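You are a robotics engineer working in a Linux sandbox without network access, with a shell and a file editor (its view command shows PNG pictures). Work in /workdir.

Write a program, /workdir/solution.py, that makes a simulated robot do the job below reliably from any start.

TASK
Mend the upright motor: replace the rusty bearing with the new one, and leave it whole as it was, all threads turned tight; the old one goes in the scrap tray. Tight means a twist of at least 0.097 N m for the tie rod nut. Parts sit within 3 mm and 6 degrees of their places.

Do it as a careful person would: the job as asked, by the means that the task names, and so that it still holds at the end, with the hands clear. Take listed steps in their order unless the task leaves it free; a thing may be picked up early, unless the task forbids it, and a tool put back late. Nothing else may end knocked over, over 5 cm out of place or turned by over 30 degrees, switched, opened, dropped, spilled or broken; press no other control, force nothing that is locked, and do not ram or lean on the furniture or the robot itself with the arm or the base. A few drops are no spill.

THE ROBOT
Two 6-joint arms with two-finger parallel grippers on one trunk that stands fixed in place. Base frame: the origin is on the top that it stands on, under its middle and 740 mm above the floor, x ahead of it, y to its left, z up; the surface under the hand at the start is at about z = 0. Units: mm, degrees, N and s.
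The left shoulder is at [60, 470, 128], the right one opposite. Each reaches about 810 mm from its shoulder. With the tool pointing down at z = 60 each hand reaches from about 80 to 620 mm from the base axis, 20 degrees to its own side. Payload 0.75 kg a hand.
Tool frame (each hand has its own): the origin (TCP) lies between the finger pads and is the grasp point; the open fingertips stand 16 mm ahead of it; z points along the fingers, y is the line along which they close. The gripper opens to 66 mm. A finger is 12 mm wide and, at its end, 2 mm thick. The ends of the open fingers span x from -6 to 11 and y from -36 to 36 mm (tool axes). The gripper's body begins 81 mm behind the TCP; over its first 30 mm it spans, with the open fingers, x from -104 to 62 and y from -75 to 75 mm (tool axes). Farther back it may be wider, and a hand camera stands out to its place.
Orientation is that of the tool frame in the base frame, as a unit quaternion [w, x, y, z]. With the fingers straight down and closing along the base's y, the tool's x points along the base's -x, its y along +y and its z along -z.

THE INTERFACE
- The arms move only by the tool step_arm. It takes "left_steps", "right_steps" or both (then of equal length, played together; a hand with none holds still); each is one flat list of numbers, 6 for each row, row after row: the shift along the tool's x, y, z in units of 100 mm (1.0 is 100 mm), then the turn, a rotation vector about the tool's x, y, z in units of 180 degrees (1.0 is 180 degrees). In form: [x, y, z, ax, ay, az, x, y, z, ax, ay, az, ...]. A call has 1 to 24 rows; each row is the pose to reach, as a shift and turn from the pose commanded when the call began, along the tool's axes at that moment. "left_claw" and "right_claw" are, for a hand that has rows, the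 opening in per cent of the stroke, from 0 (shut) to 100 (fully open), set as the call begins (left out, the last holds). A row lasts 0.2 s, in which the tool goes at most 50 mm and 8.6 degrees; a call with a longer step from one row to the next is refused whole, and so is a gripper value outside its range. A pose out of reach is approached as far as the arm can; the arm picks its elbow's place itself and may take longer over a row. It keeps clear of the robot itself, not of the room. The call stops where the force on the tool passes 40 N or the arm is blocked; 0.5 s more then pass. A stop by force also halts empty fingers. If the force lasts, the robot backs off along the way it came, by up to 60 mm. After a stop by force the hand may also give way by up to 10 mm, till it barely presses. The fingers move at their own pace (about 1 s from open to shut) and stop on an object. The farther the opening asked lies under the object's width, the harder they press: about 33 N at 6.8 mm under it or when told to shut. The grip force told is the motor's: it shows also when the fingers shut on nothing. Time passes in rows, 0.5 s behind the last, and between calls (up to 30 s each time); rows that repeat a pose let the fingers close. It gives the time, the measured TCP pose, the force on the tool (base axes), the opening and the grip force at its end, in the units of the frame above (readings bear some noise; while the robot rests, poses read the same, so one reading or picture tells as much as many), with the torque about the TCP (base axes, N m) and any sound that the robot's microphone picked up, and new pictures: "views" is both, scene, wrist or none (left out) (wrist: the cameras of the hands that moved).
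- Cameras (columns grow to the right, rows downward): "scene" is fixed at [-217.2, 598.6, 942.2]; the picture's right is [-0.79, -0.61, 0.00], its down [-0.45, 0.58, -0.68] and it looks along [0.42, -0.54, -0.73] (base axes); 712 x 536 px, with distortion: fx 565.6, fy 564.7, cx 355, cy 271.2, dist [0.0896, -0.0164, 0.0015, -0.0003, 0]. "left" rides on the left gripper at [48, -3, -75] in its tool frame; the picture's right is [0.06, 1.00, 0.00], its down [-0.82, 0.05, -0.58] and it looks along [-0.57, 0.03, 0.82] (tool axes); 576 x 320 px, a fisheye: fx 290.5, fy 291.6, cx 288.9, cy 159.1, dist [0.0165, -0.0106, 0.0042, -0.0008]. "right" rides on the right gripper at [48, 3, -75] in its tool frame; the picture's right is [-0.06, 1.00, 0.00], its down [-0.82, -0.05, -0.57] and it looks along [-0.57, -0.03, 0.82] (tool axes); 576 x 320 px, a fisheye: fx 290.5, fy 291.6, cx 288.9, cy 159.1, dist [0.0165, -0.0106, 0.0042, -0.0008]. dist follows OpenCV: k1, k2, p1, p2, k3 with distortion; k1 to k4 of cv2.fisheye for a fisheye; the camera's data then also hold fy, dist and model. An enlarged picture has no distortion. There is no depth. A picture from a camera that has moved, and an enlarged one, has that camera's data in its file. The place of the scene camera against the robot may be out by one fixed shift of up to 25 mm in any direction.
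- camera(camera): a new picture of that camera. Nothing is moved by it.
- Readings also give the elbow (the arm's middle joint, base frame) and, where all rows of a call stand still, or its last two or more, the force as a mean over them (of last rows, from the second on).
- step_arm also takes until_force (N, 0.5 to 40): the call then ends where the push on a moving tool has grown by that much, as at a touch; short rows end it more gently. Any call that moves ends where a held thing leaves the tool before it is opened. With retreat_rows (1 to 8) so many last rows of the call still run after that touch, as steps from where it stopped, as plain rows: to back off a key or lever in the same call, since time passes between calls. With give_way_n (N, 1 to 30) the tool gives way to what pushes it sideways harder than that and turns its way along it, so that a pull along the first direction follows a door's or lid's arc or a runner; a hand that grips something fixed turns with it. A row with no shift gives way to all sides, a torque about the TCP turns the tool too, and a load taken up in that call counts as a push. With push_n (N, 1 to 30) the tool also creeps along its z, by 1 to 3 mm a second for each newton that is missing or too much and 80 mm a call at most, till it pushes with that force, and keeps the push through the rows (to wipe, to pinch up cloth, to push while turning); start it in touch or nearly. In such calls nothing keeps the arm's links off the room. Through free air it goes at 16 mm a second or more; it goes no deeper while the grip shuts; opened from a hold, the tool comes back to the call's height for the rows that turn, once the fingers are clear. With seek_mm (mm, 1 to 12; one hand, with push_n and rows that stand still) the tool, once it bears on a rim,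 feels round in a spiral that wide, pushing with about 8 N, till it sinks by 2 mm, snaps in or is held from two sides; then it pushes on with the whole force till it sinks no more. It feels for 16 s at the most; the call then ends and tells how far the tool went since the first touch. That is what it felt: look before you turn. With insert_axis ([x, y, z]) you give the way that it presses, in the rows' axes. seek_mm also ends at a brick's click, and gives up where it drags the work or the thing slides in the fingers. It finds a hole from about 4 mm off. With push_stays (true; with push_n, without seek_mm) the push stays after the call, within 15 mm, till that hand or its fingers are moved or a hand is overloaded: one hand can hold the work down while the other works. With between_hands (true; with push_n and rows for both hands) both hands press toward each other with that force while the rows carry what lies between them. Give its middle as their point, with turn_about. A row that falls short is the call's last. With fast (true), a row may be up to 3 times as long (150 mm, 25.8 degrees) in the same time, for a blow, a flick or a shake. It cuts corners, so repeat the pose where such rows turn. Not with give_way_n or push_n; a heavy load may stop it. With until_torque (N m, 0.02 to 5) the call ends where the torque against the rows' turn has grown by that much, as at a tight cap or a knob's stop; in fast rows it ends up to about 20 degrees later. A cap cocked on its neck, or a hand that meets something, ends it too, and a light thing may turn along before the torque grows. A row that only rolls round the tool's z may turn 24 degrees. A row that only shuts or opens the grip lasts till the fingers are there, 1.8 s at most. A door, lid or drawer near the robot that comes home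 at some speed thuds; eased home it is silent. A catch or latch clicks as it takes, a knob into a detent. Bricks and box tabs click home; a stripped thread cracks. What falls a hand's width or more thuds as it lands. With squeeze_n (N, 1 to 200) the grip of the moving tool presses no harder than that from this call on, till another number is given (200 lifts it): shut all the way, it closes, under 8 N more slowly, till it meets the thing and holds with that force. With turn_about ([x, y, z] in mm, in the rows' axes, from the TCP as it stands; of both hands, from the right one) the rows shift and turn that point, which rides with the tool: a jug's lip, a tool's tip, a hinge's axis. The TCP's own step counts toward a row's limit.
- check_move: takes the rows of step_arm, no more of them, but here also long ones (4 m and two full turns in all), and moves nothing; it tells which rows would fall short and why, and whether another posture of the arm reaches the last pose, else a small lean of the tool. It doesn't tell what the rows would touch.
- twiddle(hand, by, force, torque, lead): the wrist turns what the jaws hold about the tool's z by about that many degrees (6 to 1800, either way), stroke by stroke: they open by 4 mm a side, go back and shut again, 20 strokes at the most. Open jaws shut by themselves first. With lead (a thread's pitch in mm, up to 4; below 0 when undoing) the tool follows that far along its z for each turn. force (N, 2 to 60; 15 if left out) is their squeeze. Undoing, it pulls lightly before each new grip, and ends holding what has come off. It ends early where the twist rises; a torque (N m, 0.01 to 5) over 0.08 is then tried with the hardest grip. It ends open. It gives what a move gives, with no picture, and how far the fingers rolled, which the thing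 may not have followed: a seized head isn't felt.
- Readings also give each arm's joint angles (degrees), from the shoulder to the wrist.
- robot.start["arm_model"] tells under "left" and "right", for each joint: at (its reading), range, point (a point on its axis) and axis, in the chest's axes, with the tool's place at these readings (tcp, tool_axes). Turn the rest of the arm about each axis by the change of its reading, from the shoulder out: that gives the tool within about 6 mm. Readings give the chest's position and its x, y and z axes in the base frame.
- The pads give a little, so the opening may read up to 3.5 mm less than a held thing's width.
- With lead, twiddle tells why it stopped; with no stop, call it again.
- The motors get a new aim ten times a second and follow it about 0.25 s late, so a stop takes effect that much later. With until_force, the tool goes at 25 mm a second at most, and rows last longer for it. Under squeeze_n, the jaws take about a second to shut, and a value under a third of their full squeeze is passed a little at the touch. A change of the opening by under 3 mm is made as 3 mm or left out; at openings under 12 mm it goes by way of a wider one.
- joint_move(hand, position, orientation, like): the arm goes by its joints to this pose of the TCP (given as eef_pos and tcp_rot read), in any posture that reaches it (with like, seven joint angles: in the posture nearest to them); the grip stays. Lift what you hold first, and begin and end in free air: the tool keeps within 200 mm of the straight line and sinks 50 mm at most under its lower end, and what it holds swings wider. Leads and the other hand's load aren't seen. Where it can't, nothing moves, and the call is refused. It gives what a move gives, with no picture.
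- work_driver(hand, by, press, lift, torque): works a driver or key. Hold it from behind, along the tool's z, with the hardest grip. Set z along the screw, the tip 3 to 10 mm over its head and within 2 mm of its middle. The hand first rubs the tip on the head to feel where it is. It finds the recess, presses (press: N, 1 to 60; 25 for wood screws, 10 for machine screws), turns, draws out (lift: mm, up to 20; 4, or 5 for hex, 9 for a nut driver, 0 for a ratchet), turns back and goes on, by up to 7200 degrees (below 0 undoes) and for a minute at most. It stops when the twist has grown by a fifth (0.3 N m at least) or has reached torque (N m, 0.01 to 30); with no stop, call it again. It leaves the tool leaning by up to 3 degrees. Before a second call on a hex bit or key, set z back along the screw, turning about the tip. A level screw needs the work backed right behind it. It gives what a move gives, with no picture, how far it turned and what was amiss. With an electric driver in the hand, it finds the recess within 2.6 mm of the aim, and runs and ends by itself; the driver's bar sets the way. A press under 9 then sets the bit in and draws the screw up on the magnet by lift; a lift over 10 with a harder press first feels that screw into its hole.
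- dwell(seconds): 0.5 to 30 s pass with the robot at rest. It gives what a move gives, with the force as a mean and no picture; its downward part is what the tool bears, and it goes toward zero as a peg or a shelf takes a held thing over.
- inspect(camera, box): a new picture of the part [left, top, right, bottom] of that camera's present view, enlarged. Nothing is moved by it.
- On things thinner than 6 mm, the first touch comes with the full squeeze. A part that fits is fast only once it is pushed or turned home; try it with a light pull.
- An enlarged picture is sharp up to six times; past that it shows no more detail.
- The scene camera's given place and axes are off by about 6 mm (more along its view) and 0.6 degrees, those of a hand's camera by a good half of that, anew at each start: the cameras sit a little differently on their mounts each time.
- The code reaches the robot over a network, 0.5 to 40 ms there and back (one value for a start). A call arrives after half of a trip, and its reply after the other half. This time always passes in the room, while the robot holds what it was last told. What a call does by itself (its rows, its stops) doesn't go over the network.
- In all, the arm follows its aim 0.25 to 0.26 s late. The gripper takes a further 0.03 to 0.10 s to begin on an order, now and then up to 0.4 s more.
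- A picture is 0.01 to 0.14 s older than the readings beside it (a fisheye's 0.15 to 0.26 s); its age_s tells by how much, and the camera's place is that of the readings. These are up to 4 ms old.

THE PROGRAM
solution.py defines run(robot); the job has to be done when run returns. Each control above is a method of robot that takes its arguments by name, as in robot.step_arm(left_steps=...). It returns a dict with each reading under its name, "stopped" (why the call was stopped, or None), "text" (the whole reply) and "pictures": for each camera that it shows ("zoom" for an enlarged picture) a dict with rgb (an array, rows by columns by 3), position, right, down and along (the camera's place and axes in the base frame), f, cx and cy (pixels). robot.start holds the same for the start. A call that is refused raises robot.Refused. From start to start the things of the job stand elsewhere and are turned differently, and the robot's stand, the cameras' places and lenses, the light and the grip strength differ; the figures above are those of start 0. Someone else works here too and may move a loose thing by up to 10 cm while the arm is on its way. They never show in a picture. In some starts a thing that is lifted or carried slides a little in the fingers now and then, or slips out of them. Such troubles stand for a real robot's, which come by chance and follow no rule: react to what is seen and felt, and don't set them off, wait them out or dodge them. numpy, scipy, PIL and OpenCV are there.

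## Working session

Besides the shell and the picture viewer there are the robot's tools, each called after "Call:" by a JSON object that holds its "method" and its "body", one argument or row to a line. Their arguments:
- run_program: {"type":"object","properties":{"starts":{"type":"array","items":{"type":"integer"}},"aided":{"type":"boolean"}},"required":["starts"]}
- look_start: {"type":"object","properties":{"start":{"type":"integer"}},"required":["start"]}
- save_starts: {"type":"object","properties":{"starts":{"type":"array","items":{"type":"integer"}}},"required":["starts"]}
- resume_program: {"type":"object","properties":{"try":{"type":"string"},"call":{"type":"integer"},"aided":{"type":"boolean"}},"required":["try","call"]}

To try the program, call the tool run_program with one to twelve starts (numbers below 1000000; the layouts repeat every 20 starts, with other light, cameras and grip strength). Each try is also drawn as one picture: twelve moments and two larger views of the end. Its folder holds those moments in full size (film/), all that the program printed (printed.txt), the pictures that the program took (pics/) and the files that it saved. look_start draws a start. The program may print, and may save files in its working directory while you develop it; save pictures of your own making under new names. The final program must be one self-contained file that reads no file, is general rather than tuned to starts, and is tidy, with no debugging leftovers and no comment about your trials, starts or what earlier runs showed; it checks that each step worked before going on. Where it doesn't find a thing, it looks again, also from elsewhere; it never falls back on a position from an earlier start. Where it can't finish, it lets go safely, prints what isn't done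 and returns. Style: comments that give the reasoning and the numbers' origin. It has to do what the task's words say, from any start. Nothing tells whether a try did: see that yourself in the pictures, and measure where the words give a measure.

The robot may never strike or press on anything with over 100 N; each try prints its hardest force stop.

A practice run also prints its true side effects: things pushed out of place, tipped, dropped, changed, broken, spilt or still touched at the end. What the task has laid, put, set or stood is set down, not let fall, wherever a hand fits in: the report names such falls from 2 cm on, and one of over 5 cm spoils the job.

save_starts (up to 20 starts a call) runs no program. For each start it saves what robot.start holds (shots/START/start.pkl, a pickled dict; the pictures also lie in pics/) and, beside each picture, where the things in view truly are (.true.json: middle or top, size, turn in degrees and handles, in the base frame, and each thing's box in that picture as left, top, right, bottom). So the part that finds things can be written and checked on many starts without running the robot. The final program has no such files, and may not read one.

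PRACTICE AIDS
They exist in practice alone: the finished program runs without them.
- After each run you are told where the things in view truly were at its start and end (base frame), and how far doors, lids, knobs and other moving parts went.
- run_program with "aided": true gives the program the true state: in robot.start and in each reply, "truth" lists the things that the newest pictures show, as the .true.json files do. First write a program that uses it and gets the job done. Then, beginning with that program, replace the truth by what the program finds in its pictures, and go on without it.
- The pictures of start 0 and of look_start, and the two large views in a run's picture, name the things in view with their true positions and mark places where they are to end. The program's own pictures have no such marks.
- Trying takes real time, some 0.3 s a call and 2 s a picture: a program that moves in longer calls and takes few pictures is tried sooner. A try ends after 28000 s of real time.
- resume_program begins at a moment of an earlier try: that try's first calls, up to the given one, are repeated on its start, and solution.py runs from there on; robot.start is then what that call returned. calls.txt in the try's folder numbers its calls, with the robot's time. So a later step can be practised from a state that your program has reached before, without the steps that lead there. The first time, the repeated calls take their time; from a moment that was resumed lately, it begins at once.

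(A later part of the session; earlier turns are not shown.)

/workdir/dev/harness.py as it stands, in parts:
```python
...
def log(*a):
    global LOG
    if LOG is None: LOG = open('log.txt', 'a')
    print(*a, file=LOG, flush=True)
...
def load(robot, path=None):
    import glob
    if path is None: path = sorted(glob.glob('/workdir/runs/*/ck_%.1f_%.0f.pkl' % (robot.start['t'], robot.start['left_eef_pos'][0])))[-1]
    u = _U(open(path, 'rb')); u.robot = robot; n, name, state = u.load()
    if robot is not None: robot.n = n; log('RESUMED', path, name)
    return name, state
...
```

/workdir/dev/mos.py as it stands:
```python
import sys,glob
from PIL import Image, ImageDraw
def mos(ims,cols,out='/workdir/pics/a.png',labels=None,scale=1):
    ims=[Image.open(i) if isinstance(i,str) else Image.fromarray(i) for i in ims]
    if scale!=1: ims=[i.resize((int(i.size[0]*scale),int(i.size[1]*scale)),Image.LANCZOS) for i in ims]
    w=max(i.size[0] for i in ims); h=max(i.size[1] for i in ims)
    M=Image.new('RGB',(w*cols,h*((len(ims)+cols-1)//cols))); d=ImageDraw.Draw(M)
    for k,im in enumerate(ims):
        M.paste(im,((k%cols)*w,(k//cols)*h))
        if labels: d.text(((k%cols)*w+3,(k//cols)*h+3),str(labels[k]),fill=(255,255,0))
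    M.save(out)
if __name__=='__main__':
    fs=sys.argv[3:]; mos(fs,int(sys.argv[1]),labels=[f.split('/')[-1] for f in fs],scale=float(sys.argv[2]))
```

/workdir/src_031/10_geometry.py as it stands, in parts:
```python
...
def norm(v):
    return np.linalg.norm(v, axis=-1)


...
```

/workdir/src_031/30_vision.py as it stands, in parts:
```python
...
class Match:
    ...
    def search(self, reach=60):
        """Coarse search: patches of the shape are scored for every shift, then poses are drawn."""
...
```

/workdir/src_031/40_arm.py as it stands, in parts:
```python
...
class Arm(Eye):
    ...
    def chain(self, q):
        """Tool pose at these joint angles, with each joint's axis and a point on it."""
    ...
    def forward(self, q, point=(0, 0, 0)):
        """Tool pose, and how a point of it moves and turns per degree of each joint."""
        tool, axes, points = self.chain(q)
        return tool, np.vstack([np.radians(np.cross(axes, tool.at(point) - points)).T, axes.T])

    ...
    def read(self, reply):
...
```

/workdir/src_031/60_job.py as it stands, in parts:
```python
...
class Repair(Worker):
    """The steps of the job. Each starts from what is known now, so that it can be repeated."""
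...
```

View /workdir/pics/a.png

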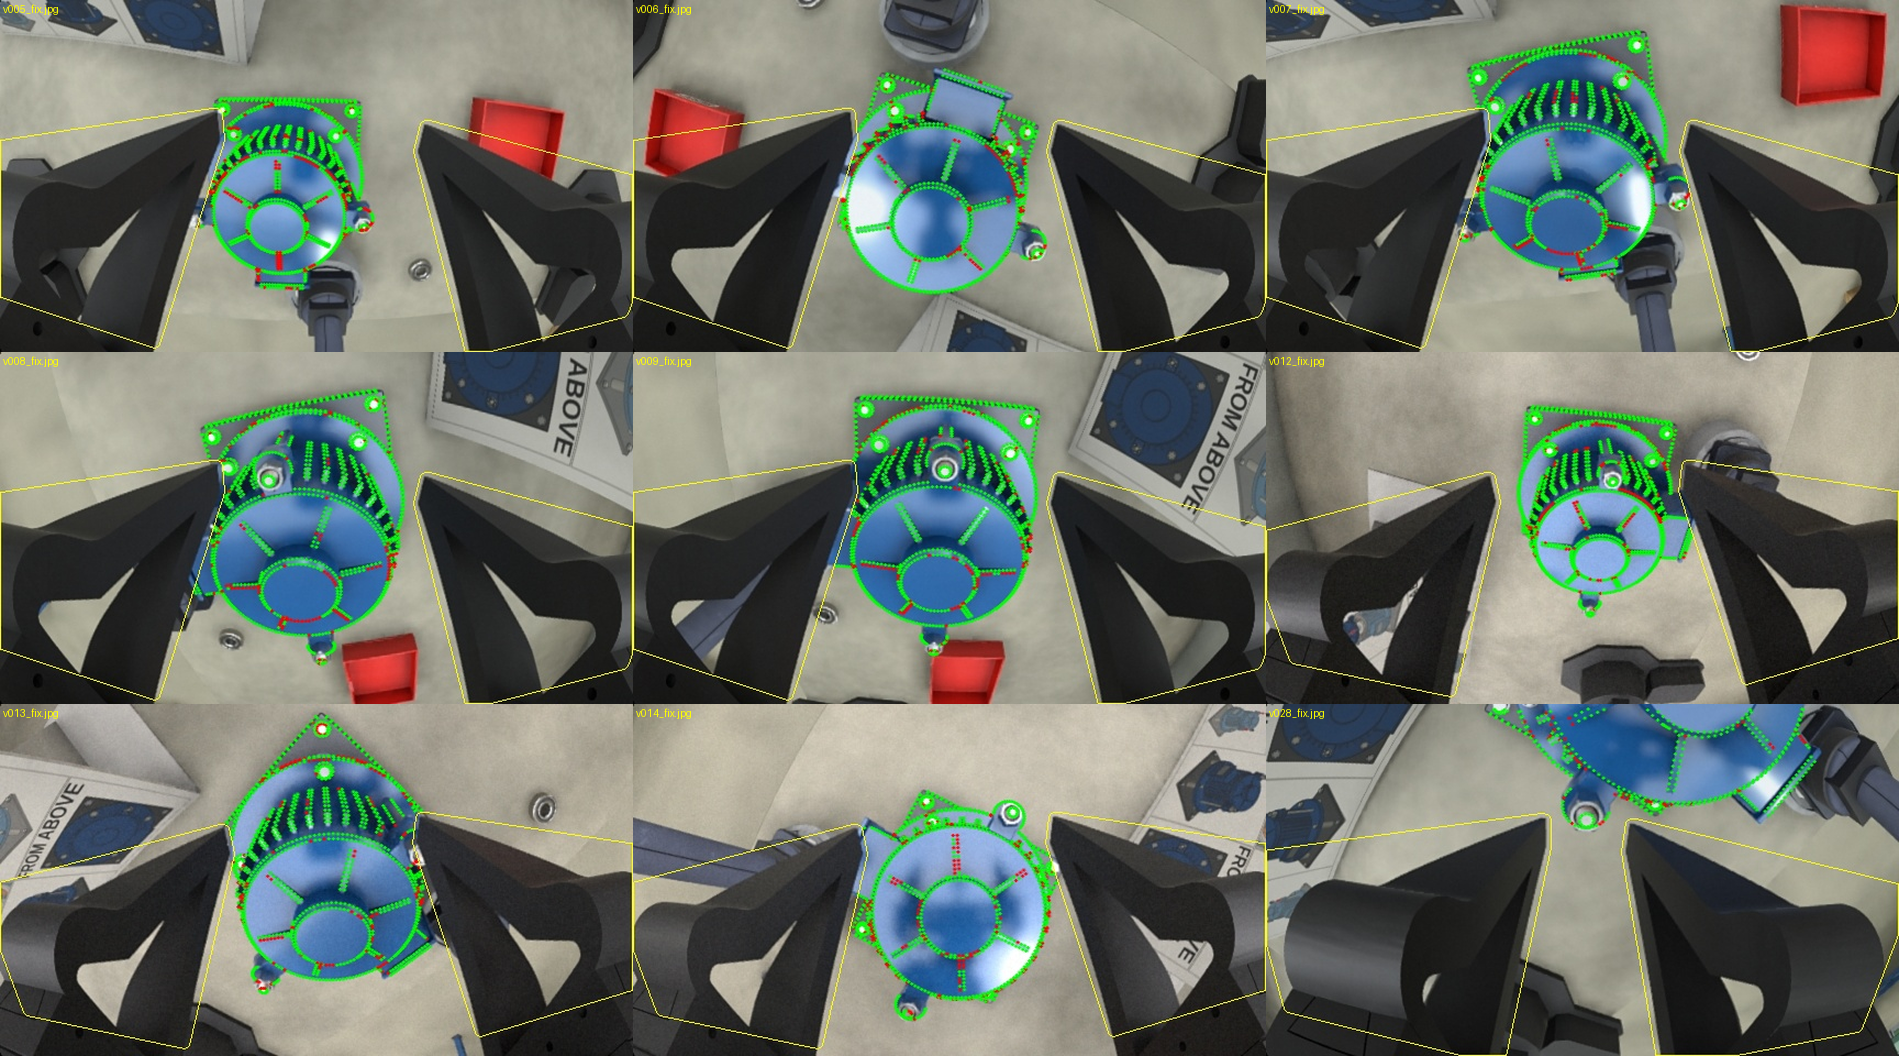

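```bash
cd /workdir; for k in 4 5 7 9 10 11 12 14 3 0 6 8; do echo "=== $k"; awk '/==== STEP 8/{f=1} /==== STEP 9/{f=0} f' runs/031_start$k/log.txt | grep -E '^ *(> press|CALL|shift|check\(|TROUBLE|> insert|< insert|lower)' | cut -c1-230 | head -24; done 2>&1 | head -150
```

```text
=== 4
 check(right, new bearing) -> True <[   3.5 -139.8    0.2] y-0.0 t0.0> (2c 0.2s)
  shift([ 0.  0. 25.]) -> None q[ 75.7  15.2 121.6  41.5  67.6  43.4] lag[ 0.19 -1.31 -0.92 -0.03  0.47  0.35] F[ 0. -0. -6.] w33.7 tip[  -0.5 -145.3   20.6] foot<[   0.4 -144.4   18.4] y0.0 t1.3> (1c 0.0s)
> insert(right)  #333
 lower(<[161.   44.7 158.4] y149.8 t40.1>, [-1.9  0.  17.3]) -> None q[64.8 31.9 67.3 38.9 83.6 83.1] lag[ 0.21 -0.52  0.02  0.2   0.02 -0.02] F[2. 3. 2.] w33.7 tip[152.6  49.9 140.4] foot<[153.2  49.5 138.2] y-30.8 t0.6> (7c 0.0s
 lower(<[161.1  44.7 149.3] y150.0 t40.9>, [-2.  -0.  17.2]) -> None q[64.4 31.6 68.6 40.3 82.6 81.3] lag[ 0.57  0.28  0.6  -0.56 -0.44  0.17] F[ 4. -2. 13.] w33.7 tip[152.6  50.2 138.4] foot<[153.1  49.8 136.2] y-30.7 t0.4> (7c 0
check(right, new bearing) -> True <[153.   49.7 136.5] y-30.7 t0.0> (3c 0.6s)
> press(new bearing)  #362
   CALL 370 step_arm {'until_force': 30} -> heard: snap / stopped in row 17 (left hand): the force on the tool changed by as much as was asked; the commanded pose now lies on the row's line, as far along as the tool got
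 shift([ -0.  -0. -60.]) -> stopped in row 17 (left hand): the force on the tool changed q[73.  15.1 82.8  7.7 85.1 57.9] lag[-0.01 -1.32 -0.31  0.09 -0.05 -0.  ] F[-1.  5. -1.] w19.4 tip[154.8  49.8 147.5] (1c 0.0s)
check(left, new bearing) -> True <[153.   49.8 135.9] y-30.7 t0.0> (3c 0.6s)
=== 5
 check(left, new bearing) -> True <[ 316.6 -131.6    1.1] y0.0 t0.0> (4c 0.4s)
 check(right, new bearing) -> True <[ 313.  -132.2    0. ] y0.0 t0.0> (2c 0.2s)
  shift([ 0.  0. 25.]) -> None q[  59.6   16.1  109.5  -16.4   49.9 -104.1] lag[-0.2  -1.47 -0.79 -0.43 -0.32 -0.13] F[-0.  1. -5.] w33.6 tip[ 308.2 -140.1   15.2] foot<[ 310.3 -139.    13.2] y-0.2 t1.9> (1c 0.0s)
> insert(right)  #349
 lower(<[204.3  93.4 162.4] y105.4 t15.0>, [ 1.5 -0.5 19.4]) -> None q[ 73.   36.5  48.9   7.9  79.4 151.5] lag[-0.23 -1.69  0.16 -0.16 -0.46  0.28] F[ 3. 11.  3.] w33.6 tip[203.5  97.6 147.3] foot<[202.5  99.8 144.4] y105.7 t0.8>
 lower(<[204.3  93.4 153.4] y105.5 t15.0>, [ 1.5 -0.6 19.4]) -> None q[ 73.1  33.7  55.9   7.8  72.6 151.1] lag[-0.28  0.66  0.81 -0.59 -0.42  0.21] F[ 1.  2. 14.] w33.6 tip[204.   97.5 138.8] foot<[203.   99.9 136. ] y105.7 t3.3>
check(right, new bearing) -> True <[202.4  99.6 136.1] y105.3 t0.0> (3c 0.5s)
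> press(new bearing)  #390
   CALL 400 step_arm {'until_force': 30} -> stopped in row 16 (left hand): the force on the tool changed by as much as was asked; the commanded pose now lies on the row's line, as far along as the tool got
 shift([ -0.  -0. -60.]) -> stopped in row 16 (left hand): the force on the tool changed q[70.1  7.4 93.3 -2.8 76.5 36.5] lag[ 0.15 -0.76 -0.53  0.02 -0.1   0.15] F[-1.  3. -1.] w19.5 tip[206.5  95.1 148.9] (1c 0.0s)
check(left, new bearing) -> True <[203.4 100.  137.1] y105.3 t0.0> (3c 0.6s)
TROUBLE the new bearing is not seated
 check(left, new bearing) -> True <[203.5  99.7 136.9] y105.3 t0.0> (3c 0.6s)
  shift([ 0.   0.  26.1]) -> None q[70.   9.3 88.8 -2.6 82.8  6. ] lag[ 0.15 -1.15 -1.24 -0.08  0.25  0.02] F[ 0.  2. -4.] w33.8 tip[205.   96.2 158.9] foot<[203.6  99.9 156.2] y105.3 t0.9> (1c 0.0s)
> insert(left)  #421
 lower(<[204.7  96.9 162.8] y120.5 t0.4>, [ 3.3  0.  18.8]) -> None q[70.4  9.  91.6 -3.3 79.4  6.9] lag[ 0.31 -0.27 -0.18  0.14  0.03  0.32] F[ 1. -1.  3.] w33.8 tip[205.   96.8 146. ] foot<[203.4  99.7 143.2] y105.5 t0.3> (3c 0.
 lower(<[204.7  96.9 153.8] y120.5 t0.6>, [ 3.3 -0.  18.8]) -> None q[70.4  9.  93.  -3.2 77.6  7.2] lag[ 0.34  0.32  0.45  0.24 -0.68  0.12] F[ 2.  1. 15.] w33.8 tip[205.2  96.8 139.3] foot<[203.5  99.6 136.5] y105.9 t0.7> (5c 0.
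check(left, new bearing) -> True <[203.5  99.7 136.5] y105.9 t0.0> (3c 0.6s)
> press(new bearing)  #442
   CALL 447 step_arm {'until_force': 30} -> heard: snap / stopped in row 12 (left hand): the force on the tool changed by as much as was asked; the commanded pose now lies on the row's line, as far along as the tool got
 shift([ -0.  -0. -60.]) -> stopped in row 12 (left hand): the force on the tool changed q[70.1  8.1 92.7 -2.7 78.2  6.8] lag[-0.01 -0.8  -0.67 -0.07  0.1  -0.06] F[-2.  4. -2.] w19.7 tip[204.9  97.7 147.3] (1c 0.0s)
check(left, new bearing) -> True <[203.6  99.7 135.9] y105.9 t0.0> (3c 0.6s)
=== 7
 check(right, new bearing) -> True <[108.7 -96.8   0. ] y-0.0 t0.0> (4c 0.4s)
 check(right, new bearing) -> True <[108.9 -96.8   0. ] y-0.0 t0.0> (2c 0.2s)
  shift([ 0.  0. 25.]) -> None q[ 73.3  16.4 109.8  16.8  61.9  60.9] lag[ 0.15 -1.45 -1.25 -0.24  0.38  0.47] F[-0. -1. -5.] w33.9 tip[ 107.5 -104.8   16.3] foot<[ 105.6 -104.7   14.3] y0.3 t1.7> (1c 0.0s)
> insert(right)  #318
 lower(<[202.4  98.2 160.7] y120.0 t16.4>, [ 1.5  0.1 17.8]) -> None q[ 71.5  43.5  37.7  12.   88.8 129. ] lag[ 0.05 -1.25  0.18  0.14 -0.27  0.32] F[0. 1. 1.] w33.9 tip[200.6 101.9 144.4] foot<[199.7 103.5 143.1] y-59.8 t0.3> (2
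 lower(<[202.3  98.2 151.7] y120.1 t16.3>, [ 1.5  0.1 17.8]) -> None q[ 71.2  41.1  43.7  12.9  83.8 127.7] lag[ 0.33  0.12  0.3  -0.2   0.37  0.46] F[ 4.  9. 14.] w33.9 tip[200.4 102.4 138. ] foot<[199.5 104.1 136.7] y-59.9 t1.6>
check(right, new bearing) -> True <[199.4 103.5 136.7] y-59.9 t0.0> (3c 0.6s)
> press(new bearing)  #354
   CALL 362 step_arm {'until_force': 30} -> heard: snap / stopped in row 13 (left hand): the force on the tool changed by as much as was asked; the commanded pose now lies on the row's line, as far along as the tool got
 shift([ -0.  -0. -60.]) -> stopped in row 13 (left hand): the force on the tool changed q[68.3  5.9 94.6  3.4 75.9  6.6] lag[ 0.11 -0.94 -0.48  0.03 -0.02 -0.06] F[-2.  3. -0.] w19.5 tip[201.2 101.2 146.9] (1c 0.0s)
check(left, new bearing) -> True <[199.5 103.7 136. ] y-59.9 t0.0> (3c 0.7s)
=== 9
 check(right, new bearing) -> True <[ -21.9 -107.5    0.7] y-0.0 t0.0> (2c 0.2s)
  shift([ 0.  0. 25.]) -> None q[  73.7    9.   130.6   60.9   51.3 -120.7] lag[-0.13 -1.32 -0.86  0.02  0.22  0.39] F[-0.  0. -5.] w33.6 tip[ -27.9 -109.9   30.6] foot<[ -23.2 -111.8   22. ] y-0.0 t0.6> (1c 0.0s)
> insert(right)  #349
 lower(<[177.5  87.7 163.9] y-93.7 t44.5>, [10.   0.  18.1]) -> None q[ 71.7  19.4  87.8  25.9  30.4 -32.4] lag[-0.19  0.35  0.19 -0.39  0.23 -0.31] F[-1. -3. 10.] w33.6 tip[177.9  99.5 151.7] foot<[177.7  94.1 143.1] y-64.0 t1.5>
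 lower(<[177.6  86.7 153.3] y-93.6 t54.5>, [11.1  0.3 16. ]) -> None q[ 71.6  19.2  88.3  26.6  29.7 -33.1] lag[-0.17  0.84  0.37 -0.07 -0.34 -0.87] F[-2. -7. 14.] w33.6 tip[177.9  99.5 151.6] foot<[177.2  91.9 143.6] y-63.7 t8.3>
check(right, new bearing) -> False None (3c 0.5s)
TROUBLE the new bearing is not seated
  check(left, new bearing) -> True <[178.   93.7 143.7] y-3.8 t0.0> (3c 0.6s)
 check(left, new bearing) -> True <[177.9  93.2 144.1] y-3.8 t0.0> (3c 0.6s)
  shift([ 0.   0.  18.9]) -> None q[68.1  8.  89.9  2.  83.2 -7.5] lag[ 0.1  -1.31 -0.9   0.11 -0.16 -0.17] F[-0.  3. -3.] w33.8 tip[177.8  89.5 160.3] foot<[177.1  93.5 156.7] y-4.0 t1.1> (1c 0.0s)
> insert(left)  #400
 lower(<[178.8  87.  162.9] y101.4 t9.3>, [ 3.3 -0.1 19.7]) -> None q[69.4 15.3 83.2 -0.5 91.9 -5.7] lag[ 0.09 -0.5   0.03  0.   -0.09 -0.23] F[ 0. -2.  2.] w33.8 tip[178.7  89.3 145.2] foot<[177.9  93.  142.1] y-4.0 t0.3> (4c 0.0
 lower(<[178.8  87.  153.9] y101.4 t9.4>, [ 3.3 -0.1 19.7]) -> None q[69.5 15.  84.6 -0.7 90.2 -5.3] lag[ 0.01  0.18  0.41  0.23 -0.29 -0.62] F[ 3. -4. 14.] w33.8 tip[178.8  89.3 139.9] foot<[178.   93.  136.7] y-3.8 t0.8> (4c 0.0
check(left, new bearing) -> True <[178.1  93.2 137. ] y-3.8 t0.0> (3c 0.6s)
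> press(new bearing)  #424
   CALL 431 step_arm {'until_force': 30} -> heard: snap / stopped in row 12 (left hand): the force on the tool changed by as much as was asked; the commanded pose now lies on the row's line, as far along as the tool got
 shift([ -0.  -0. -60.]) -> stopped in row 12 (left hand): the force on the tool changed q[68.4  6.8 94.   1.4 78.  -6.5] lag[-0.26 -0.86 -0.51  0.22 -0.02 -0.36] F[-1.  3. -1.] w19.8 tip[178.3  89.9 147.5] (1c 0.0s)
check(left, new bearing) -> True <[178.1  93.  136. ] y-3.8 t0.0> (3c 0.6s)
=== 10
 check(left, new bearing) -> True <[169.4 -54.2   0.8] y-0.0 t0.0> (4c 0.4s)
 check(left, new bearing) -> True <[169.2 -54.1   0.4] y-0.0 t0.0> (2c 0.2s)
  shift([ 0.  0. 25.]) -> None q[ 75.3  41.2  64.5  11.2  73.1 -78.6] lag[ 0.27 -1.93 -1.22  0.07  0.34  0.33] F[-0.  1. -5.] w33.6 tip[165.6 -54.8  16.7] foot<[168.4 -52.2  11.5] y0.0 t1.4> (1c 0.0s)
> insert(left)  #328
 lower(<[205.2 105.9 166.7] y120.0 t7.2>, [ 4.  -0.1 22.4]) -> None q[68.7  2.2 99.   2.1 70.8  7.9] lag[ 0.46 -1.22 -0.08  0.03 -0.18  0.48] F[ 4. -6.  1.] w33.3 tip[206.3 103.9 151.1] foot<[204.7 106.5 144.2] y90.6 t0.4> (3c 0.0
 lower(<[205.1 106.  157.8] y120.0 t7.3>, [ 3.9 -0.2 22.4]) -> None q[ 68.8   1.5 101.6   1.9  67.4   8.1] lag[ 0.34  0.4   0.67  0.28 -0.55  0.42] F[ 0.  1. 16.] w33.3 tip[206.3 104.  143.3] foot<[204.7 106.4 136.3] y90.5 t1.9> (
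check(left, new bearing) -> True <[204.8 106.9 136.6] y90.5 t0.0> (3c 0.6s)
> press(new bearing)  #352
   CALL 357 step_arm {'until_force': 30} -> heard: snap / stopped in row 12 (left hand): the force on the tool changed by as much as was asked; the commanded pose now lies on the row's line, as far along as the tool got
 shift([ -0.  -0. -60.]) -> stopped in row 12 (left hand): the force on the tool changed q[67.9  6.2 94.4  3.6 77.   7. ] lag[ 0.18 -0.82 -0.6   0.02  0.04  0.12] F[-1.  4. -1.] w20.4 tip[206.4 104.4 147. ] (1c 0.0s)
check(left, new bearing) -> True <[204.9 106.8 135.9] y90.5 t0.0> (3c 0.6s)
=== 11
 check(right, new bearing) -> True <[  42.6 -252.9    0.4] y0.0 t0.0> (2c 0.2s)
  shift([ 0.  0. 25.]) -> None q[ 73.7  -8.5 144.3  25.2  58.2  55.8] lag[-0.12 -0.68 -0.95 -0.07  0.38 -0.03] F[ 0. -0. -6.] w33.8 tip[  39.2 -259.1   23.9] foot<[  39.7 -257.7   21.9] y-0.1 t1.0> (1c 0.0s)
> insert(right)  #328
 lower(<[217.9  -2.5 161.3] y149.4 t20.7>, [-0.2  0.3 18.4]) -> None q[64.8 27.5 66.5 18.1 88.7 93.8] lag[-0.32 -0.59 -0.26  0.27  0.    0.46] F[-2. -1.  0.] w33.8 tip[212.5   0.1 146. ] foot<[212.    0.6 143.7] y-29.9 t0.2> (2c 0
 lower(<[218.   -2.4 152.2] y149.0 t20.6>, [-0.1  0.4 18.3]) -> None q[64.4 26.9 69.  18.9 86.1 93. ] lag[ 0.03  0.35  0.42 -0.56 -0.61  0.22] F[ 1. -0. 14.] w33.8 tip[213.    0.1 138.6] foot<[212.6   0.8 136.3] y-30.5 t2.2> (5c 0
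check(right, new bearing) -> True <[212.6   0.4 136.6] y-30.5 t0.0> (3c 0.5s)
> press(new bearing)  #349
   CALL 355 step_arm {'until_force': 30} -> heard: snap / stopped in row 21 (right hand): the force on the tool changed by as much as was asked; the commanded pose now lies on the row's line, as far along as the tool got
 shift([ -0.  -0. -60.]) -> stopped in row 21 (right hand): the force on the tool change q[73.7 25.5 66.8 -3.2 84.9 14.9] lag[-0.02 -1.12 -0.71  0.05  0.    0.14] F[-2. -3. -1.] w19.4 tip[214.7   5.8 147.8] (1c 0.0s)
check(right, new bearing) -> True <[212.3   0.9 136.1] y-30.5 t0.0> (3c 0.6s)
=== 12
 check(right, new bearing) -> True <[  85.7 -123.5    0.2] y-0.0 t0.0> (2c 0.2s)
  shift([ 0.  0. 25.]) -> None q[ 75.    9.2 119.4  20.1  55.5  75.2] lag[-0.02 -1.29 -1.    0.28  0.36 -0.03] F[ 0. -1. -5.] w33.7 tip[  83.6 -130.7   18.8] foot<[  82.7 -130.2   15.8] y0.3 t1.6> (1c 0.0s)
> insert(right)  #341
 lower(<[206.3  45.9 162.2] y165.1 t16.2>, [ 0.6 -0.  19.1]) -> None q[ 67.7  42.   40.3  17.4 100.1  82.8] lag[-0.12 -1.06 -0.87  0.1   0.24  0.35] F[-5. -9. -5.] w33.7 tip[202.2  47.4 143.1] foot<[200.9  47.8 140.3] y-0.6 t0.5> 
 lower(<[206.3  45.9 153.2] y165.1 t16.4>, [ 0.5 -0.1 19.1]) -> None q[67.6 39.9 44.8 17.5 96.4 81.5] lag[-0.04  0.08  0.15 -0.25  0.11  0.12] F[ 4.  9. 14.] w33.7 tip[202.1  47.7 139.5] foot<[200.7  48.1 136.7] y-0.4 t1.2> (8c 0.
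check(right, new bearing) -> True <[201.1  47.7 137.1] y-0.5 t0.0> (3c 0.6s)
> press(new bearing)  #368
   CALL 374 step_arm {'until_force': 30} -> stopped in row 22 (right hand): the force on the tool changed by as much as was asked; the commanded pose now lies on the row's line, as far along as the tool got
 shift([ -0.  -0. -60.]) -> stopped in row 22 (right hand): the force on the tool change q[ 73.7  31.8  55.8   2.4  84.6 -32.9] lag[-0.01 -1.5  -0.51  0.19 -0.23 -0.34] F[-0. -3.  0.] w19.8 tip[200.2  50.7 149.5] (1c 0.0s)
check(right, new bearing) -> True <[200.3  47.7 137.2] y-0.5 t0.0> (3c 0.6s)
TROUBLE the new bearing is not seated
 check(right, new bearing) -> True <[200.3  47.7 136.7] y-0.5 t0.0> (3c 0.6s)
  shift([ 0.   0.  26.3]) -> None q[ 73.6  39.1  39.4   3.2  99.5 -48.8] lag[ 0.04 -0.6  -0.93  0.06  0.09  0.14] F[ -5. -14.  -5.] w33.7 tip[198.6  50.1 166.1] foot<[200.4  47.  162.1] y-0.3 t0.4> (1c 0.0s)
> insert(right)  #394
 lower(<[199.5  49.5 164.1] y-59.7 t4.1>, [ 3.6  0.  19.8]) -> None q[ 73.6  37.8  45.6   3.1  94.3 -49.1] lag[-0.03 -2.2   0.04  0.1  -0.26 -0.29] F[ 4. 16.  2.] w33.7 tip[198.8  50.3 146.2] foot<[200.5  47.5 142.1] y-0.3 t0.2> (
 lower(<[199.5  49.5 154.9] y-59.7 t4.0>, [ 3.6  0.1 19.7]) -> None q[ 73.7  34.5  52.5   2.9  87.9 -49.2] lag[-0.13  0.19  0.   -0.22 -0.04 -0.34] F[ 1.  6. 14.] w33.7 tip[198.6  50.6 140.7] foot<[200.3  47.9 136.6] y-0.3 t2.7> (
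check(right, new bearing) -> True <[200.3  47.6 137.1] y-0.3 t0.0> (3c 0.6s)
> press(new bearing)  #422
   CALL 428 step_arm {'until_force': 30} -> stopped in row 22 (right hand): the force on the tool changed by as much as was asked; the commanded pose now lies on the row's line, as far along as the tool got
 shift([ -0.  -0. -60.]) -> stopped in row 22 (right hand): the force on the tool change q[ 73.6  32.6  54.4   3.2  86.2 -48.6] lag[ 0.02 -1.4  -0.73  0.13  0.09 -0.26] F[-1. -4.  0.] w19.8 tip[197.7  50.5 149.3] (1c 0.0s)
check(right, new bearing) -> True <[200.3  47.7 137. ] y-0.3 t0.0> (3c 0.6s)
TROUBLE the new bearing is not seated
 check(right, new bearing) -> True <[200.4  47.8 136.6] y-0.3 t0.0> (3c 0.6s)
  shift([ 0.   0.  26.4]) -> None q[ 73.5  39.   38.9   3.2  99.3 -48.5] lag[-0.25 -0.59 -1.05  0.16  0.18  0.18] F[ -4. -14.  -6.] w33.7 tip[199.8  51.6 169.9] foot<[201.3  49.  164.7] y0.0 t0.6> (1c 0.0s)
=== 14
 check(right, new bearing) -> False None (5c 0.6s)
TROUBLE no hand gets at [90. 51.  1.]
TROUBLE no hand gets at [90. 51.  1.]
TROUBLE no hand gets at [90. 51.  1.]
=== 3
=== 0
=== 6
 check(left, new bearing) -> True <[254.7 -21.2   0.4] y0.0 t0.0> (2c 0.2s)
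  shift([ 0.  0. 25.]) -> None q[ 75.   46.1  57.3  -5.6  82.7 -50.2] lag[ 0.08 -1.85 -1.76 -0.05  0.72 -0.11] F[ 1. -2. -5.] w33.4 tip[251.7 -16.9  11.2] foot<[252.5 -15.4   9.4] y-0.1 t1.9> (1c 0.0s)
> insert(left)  #379
 lower(<[224.6 108.2 161.3] y108.9 t8.6>, [ 1.8 -0.  17.8]) -> None q[70.  14.2 85.  -0.3 88.3 -7. ] lag[-0.16 -0.5  -0.42  0.    0.22 -0.22] F[ 1. -3.  2.] w33.4 tip[223.9 110.5 144. ] foot<[223.2 112.5 142.5] y49.1 t0.1> (2c 0.0
 lower(<[224.5 108.2 152.2] y108.8 t8.6>, [ 1.8  0.1 17.7]) -> None q[69.9 14.  86.3 -0.2 86.6 -6.9] lag[-0.09  0.1   0.31  0.06 -0.59 -0.41] F[ 2. -2. 14.] w33.4 tip[224.  110.4 138. ] foot<[223.4 112.3 136.6] y49.3 t0.5> (4c 0.0
check(left, new bearing) -> True <[223.4 112.2 136.9] y49.0 t0.0> (3c 0.6s)
> press(new bearing)  #404
   CALL 409 step_arm {'until_force': 30} -> heard: snap / stopped in row 12 (left hand): the force on the tool changed by as much as was asked; the commanded pose now lies on the row's line, as far along as the tool got
 shift([ -0.  -0. -60.]) -> stopped in row 12 (left hand): the force on the tool changed q[69.4  6.6 94.6  0.5 75.8 -7.4] lag[ 0.14 -0.76 -0.83 -0.04  0.17 -0.04] F[-1.  3. -1.] w20.5 tip[224.7 110.2 146.7] (1c 0.0s)
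check(left, new bearing) -> True <[223.5 112.2 136. ] y49.0 t0.0> (3c 0.7s)
=== 8
```

```bash
cd /workdir; cat dev/stiff.py; cat > dev/stiff2.py <<'E'
exec(open('/workdir/dev/lib.py').read())
import re,glob
class Fake:
    def __init__(s,k): s.start=pickle.load(open(f'/workdir/shots/{k}/start.pkl','rb'))
job=Repair(Fake(0)); rows=[]
for f in glob.glob('runs/031_*/log.txt'):
    for l in open(f):
        m=re.search(r'q\[([^\]]*)\] lag\[([^\]]*)\] F\[([^\]]*)\] w([\d.]+) tip\[([^\]]*)\]',l)
        if not m or 'stopped' in l or 'shift' not in l and 'lower' not in l: continue
        q,lag,F,tip=(np.array(m.group(i).split(),float) for i in (1,2,3,5))
        arm=min(job.arms,key=lambda a:norm(a.forward(q)[0].p-tip))
        J=arm.forward(q)[1][:3]  # mm/deg
        tau=-(J.T@F)*180/np.pi/1000
        out=norm((arm.chain(q)[2][4]-arm.shoulder)[:2])
        rows.append((*tau,*lag,out))
R=np.array(rows); print(len(R))
for j in range(6):
    A=np.c_[R[:,j],np.ones(len(R)),R[:,12]/1000]; x=np.linalg.lstsq(A,R[:,6+j],rcond=None)[0]
    print(j,'k=%.2f N m/deg'%(1/x[0]),x,'res %.2f'%np.std(A@x-R[:,6+j]),'tau sd %.2f'%R[:,j].std())
E
python3 dev/stiff2.py
```

```text
exec(open('/workdir/dev/lib.py').read())
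import re,glob
class Fake:
    def __init__(s,k): s.start=pickle.load(open(f'/workdir/shots/{k}/start.pkl','rb'))
r=Fake(0); arms={n:Arm(r,n) for n in('left','right')}
print(arms['left'].limits, arms['left'].axes, arms['left'].points, arms['right'].axes)
for f in sorted(glob.glob('runs/031_start*/log.txt')):
    A=[];B=[]; cur='left'
    for l in open(f):
        m=re.search(r'\((left|right)',l)
        if m and 'travel' in l: cur=m.group(1)
        m=re.search(r'q\[([^\]]*)\] lag\[([^\]]*)\] F\[([^\]]*)\]',l)
        if not m or 'stopped' in l: continue
        q,lag,F=(np.array(g.split(),float) for g in m.groups())
        if len(F)<3 or abs(lag).max()>4: continue
        a=arms[cur]; J=a.forward(q)[1].copy(); J[:3]*=180/np.pi/1000
        M=np.linalg.inv(J.T)[:3]
        out=norm((a.chain(q)[2][4]-a.shoulder)[:2])/1000
        A.append(np.c_[M*lag, M[:,1]*out, M[:,1],M[:,2],M[:,4]]); B.append(F)
    A=np.vstack(A);B=np.concatenate(B); x=np.linalg.lstsq(A,B,rcond=None)[0]
    print(f[9:16],len(B),x,np.std(A@x-B).round(2))Traceback (most recent call last):
  File "/workdir/dev/stiff2.py", line 13, in <module>
    tau=-(J.T@F)*180/np.pi/1000
          ~~~^~
ValueError: matmul: Input operand 1 has a mismatch in its core dimension 0, with gufunc signature (n?,k),(k,m?)->(n?,m?) (size 1 is different from 3)
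```

```bash
cd /workdir; sed -i 's/        arm=min(job.arms/        if len(F)<3: continue\n        arm=min(job.arms/' dev/stiff2.py; python3 dev/stiff2.py; python3 dev/stiff.py | tail -13
```

```text
455
0 k=4.52 N m/deg [ 0.22 -0.11  0.44] res 0.29 tau sd 0.41
1 k=5.27 N m/deg [ 0.19  0.3  -2.91] res 0.44 tau sd 1.92
2 k=4.51 N m/deg [ 0.22 -0.56  0.5 ] res 0.79 tau sd 1.87
3 k=6.82 N m/deg [0.15 0.02 0.06] res 0.15 tau sd 0.20
4 k=73.05 N m/deg [ 0.01 -0.63  1.01] res 0.81 tau sd 1.00
5 k=0.01 N m/deg [112.81  -0.12   0.35] res 0.32 tau sd 0.00
 [-0.01 -0.02 -1.  ]]
start0/ 291 [-0.44 -1.44 -1.1  -3.2   0.46  0.1  -4.6   0.37 -0.72 -0.02] 2.33
start10 384 [-0.6  -1.46 -0.06 -6.43  1.   -0.05 -4.41 -0.36 -0.96 -0.48] 3.41
start11 369 [-0.39 -1.44 -0.27 -3.36  0.47  0.   -6.71  0.93 -0.56 -0.02] 3.41
start12 249 [-0.6  -1.12 -0.77  3.57  1.47 -0.22 -1.62 -0.46 -0.53  0.13] 3.96
start14 216 [ -0.33  -1.98  -0.18 -10.19   1.67   0.29  -7.42   0.73  -0.34  -0.06] 3.15
start3/ 255 [-0.55 -1.64 -1.05 -5.18  0.36 -0.06 -3.9   0.54 -0.46  0.33] 2.3
start4/ 375 [-0.5  -1.33 -0.99  1.51  0.11 -0.38 -5.12  0.57 -0.64  0.04] 2.99
start5/ 411 [-0.16 -0.83 -0.24  3.29  0.24 -0.25 -2.06 -1.03 -1.12 -0.73] 3.32
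start6/ 324 [-0.39 -1.52 -0.59 -3.14  0.13  0.27 -5.55 -0.07 -1.08 -0.5 ] 3.0
start7/ 375 [-0.55 -1.72 -1.31 -8.25  1.09  0.09 -5.03  0.38 -0.84  0.05] 2.55
start8/ 267 [-0.32 -1.36 -1.42 -4.21  0.58  0.13 -2.86 -0.3  -1.29 -0.49] 2.21
start9/ 273 [-0.24 -1.45  0.17  1.31  0.   -0.24 -6.57  1.42  0.26  0.47] 3.41
```

```bash
cd /workdir; for k in 6 9; do head -16 runs/031_start$k/log.txt | cut -c1-200; done; python3 dev/mos.py 3 0.9 runs/031_start6/v00[1-3]*.jpg runs/031_start9/v00[1-3]*.jpg
```

```text
==== STEP 0 find the motor #0 wall 0 18:05:53
travel(left, <[285.  437.1 310. ] y180.0 t0.0>) -> None q[  8.3 -22.9  96.8   0.1 106.2   8.3] lag[-0.32 -0.82  0.09 -0.12 -0.24 -0.34] F[ 5. -1.  3.] w66.1 tip[283.4 436.8 295.1] (2c 0.0s)
calibrate() -> None 0.84 [ 50.2   -6.14 -80.63] (2c 0.2s)
travel(right, <[ 285.  -437.1  310. ] y180.0 t0.0>) -> None q[  8.  -22.6  96.6  -0.2 106.3   8.3] lag[ 0.33 -1.07  0.27  0.15 -0.53 -0.06] F[ 3. -1.  4.] w66.1 tip[ 284.6 -439.1  295. ] (2c 0.0s)
calibrate() -> None 0.86 [ 50.4    4.44 -75.19] (2c 0.2s)
> search(motor)  #8
 > spot(scene, motor)  #8
  candidates(., [-50, -520], [520, 520]) -> [[371.6 163.8   0. ], [125.9  14.4   0. ], [401.5 416.1   0. ]] [372. 164.] [126.  14.] [401. 416.] v001 (0c 0.0s)
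  match(., [371.6 163.8   0. ], [7.50..5]) -> fit(0.11/156 <[374.1 159.6 -17.5] y120.8 t1.7> d[  3.1  -6.4 -17.5   1.7   0.4   0.8]) motor v002 (0c 2.6s)
  match(., [125.9  14.4   0. ], [7.50..5]) -> fit(0.07/101 <[113.6  11.9  23.7] y137.1 t10.3> d[-0.1  3.3 22.5 -4.3  9.3  2.4]) motor v003 (0c 2.7s)
  match(., [401.5 416.1   0. ], [7.50..5]) -> fit(0.11/164 <[399.8 408.2  26.1] y57.3 t3.2> d[  1.8 -10.2  26.    1.7   2.7  -2.7]) motor v004 (0c 2.8s)
 travel(right, <[ 163.5 -196.7  208.4] y-120.0 t15.0>) -> None q[67.9 -2.8 98.7  2.1 99.   7.8] lag[ 0.16 -0.28 -0.15 -0.07  0.01 -0.26] F[1. 1. 3.] w66.1 tip[ 161.2 -200.1  191.4] (1c 0.0s)
 > spot(right, motor)  #13
  candidates(., [-50, -520], [520, 520]) -> [[ 208.9 -201.3    0. ]] [ 209. -201.] v005 (0c 0.0s)
  match(., [ 208.9 -201.3    0. ], [7.50..5]) -> fit(0.07/57 <[ 224.7 -177.1    9.7] y33.0 t8.8> d[23.8 15.6  8.8  6.8  5.7  2.8]) motor v006 (0c 2.3s)
 travel(right, <[184.2 -60.8 184.3] y-105.0 t5.0>) -> None q[72.9 16.9 75.2 -0.1 92.4 -1.7] lag[ 0.42 -0.61  0.23  0.02 -0.14 -0.1 ] F[0. 0. 2.] w66.1 tip[185.8 -61.9 171.5] (1c 0.0s)
==== STEP 0 find the motor #0 wall 0 18:06:27
travel(left, <[285.  437.2 310. ] y180.0 t0.0>) -> None q[  7.9 -23.2  97.2   0.2 106.    8.1] lag[ 0.14 -0.53 -0.28 -0.2   0.01 -0.14] F[ 5. -0.  3.] w65.9 tip[282.8 438.5 294.4] (2c 0.0s)
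calibrate() -> None 0.80 [ 44.7   -4.52 -66.06] (2c 0.2s)
travel(right, <[ 285. -437.  310.] y180.0 t0.0>) -> None q[  8.3 -22.8  96.7  -0.1 106.2   8.3] lag[-0.24 -0.91  0.18  0.12 -0.23 -0.32] F[3. 2. 4.] w65.9 tip[ 284.3 -437.8  295.2] (2c 0.1s)
calibrate() -> None 0.86 [ 48.79   5.54 -69.88] (2c 0.2s)
> search(motor)  #8
 > spot(scene, motor)  #8
  candidates(., [-50, -520], [520, 520]) -> [[86.1 51.   0. ]..7] [86. 51.] [  10. -351.] [362. 482.] [338.  74.] [ 40. 307.] v001 (0c 0.0s)
  match(., [86.1 51.   0. ], [7.50..5]) -> fit(0.08/115 <[81.4 56.6 25.4] y36.8 t5.0> d[-7.6 11.7 25.1 -4.7 -1.8  6.8]) motor v002 (0c 2.6s)
  match(., [   9.8 -350.7    0. ], [7.50..5]) -> fit(0.08/115 <[  29.4 -361.6    6.5] y11.3 t8.7> d[10.3 -4.   5.6 -4.9 -7.2 -4. ]) motor v003 (0c 2.7s)
  match(., [361.6 482.5   0. ], [7.50..5]) -> fit(0.13/174 <[357.5 478.2   0.9] y150.5 t8.5> d[ 7.1 -2.8  0.  -1.   8.4  0.8]) motor v004 (0c 2.6s)
  match(., [338.4  74.2   0. ], [7.50..5]) -> fit(0.06/77 <[323.  100.   24.9] y29.5 t6.4> d[-7.2 23.5 24.4  1.7  6.2 -0.7]) motor v005 (0c 2.7s)
 travel(right, <[ 164.4 -197.4  213.9] y-120.0 t15.0>) -> None q[ 67.7  -2.4  97.6   2.1 100.3   7.8] lag[ 0.01 -0.78 -0.03 -0.15 -0.19 -0.43] F[2. 5. 2.] w65.9 tip[ 162.  -200.3  195. ] (1c 0.0s)
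 > spot(right, motor)  #14
  candidates(., [-50, -520], [520, 520]) -> [[ 185.7 -171.4    0. ]] [ 186. -171.] v006 (0c 0.0s)
  match(., [ 185.7 -171.4    0. ], [7.50..5]) -> fit(0.09/81 <[ 191.7 -129.4   -4.3] y20.3 t8.7> d[-0.  32.2 -5.1  7.1 -4.9  5.7]) motor v007 (0c 2.8s)
```

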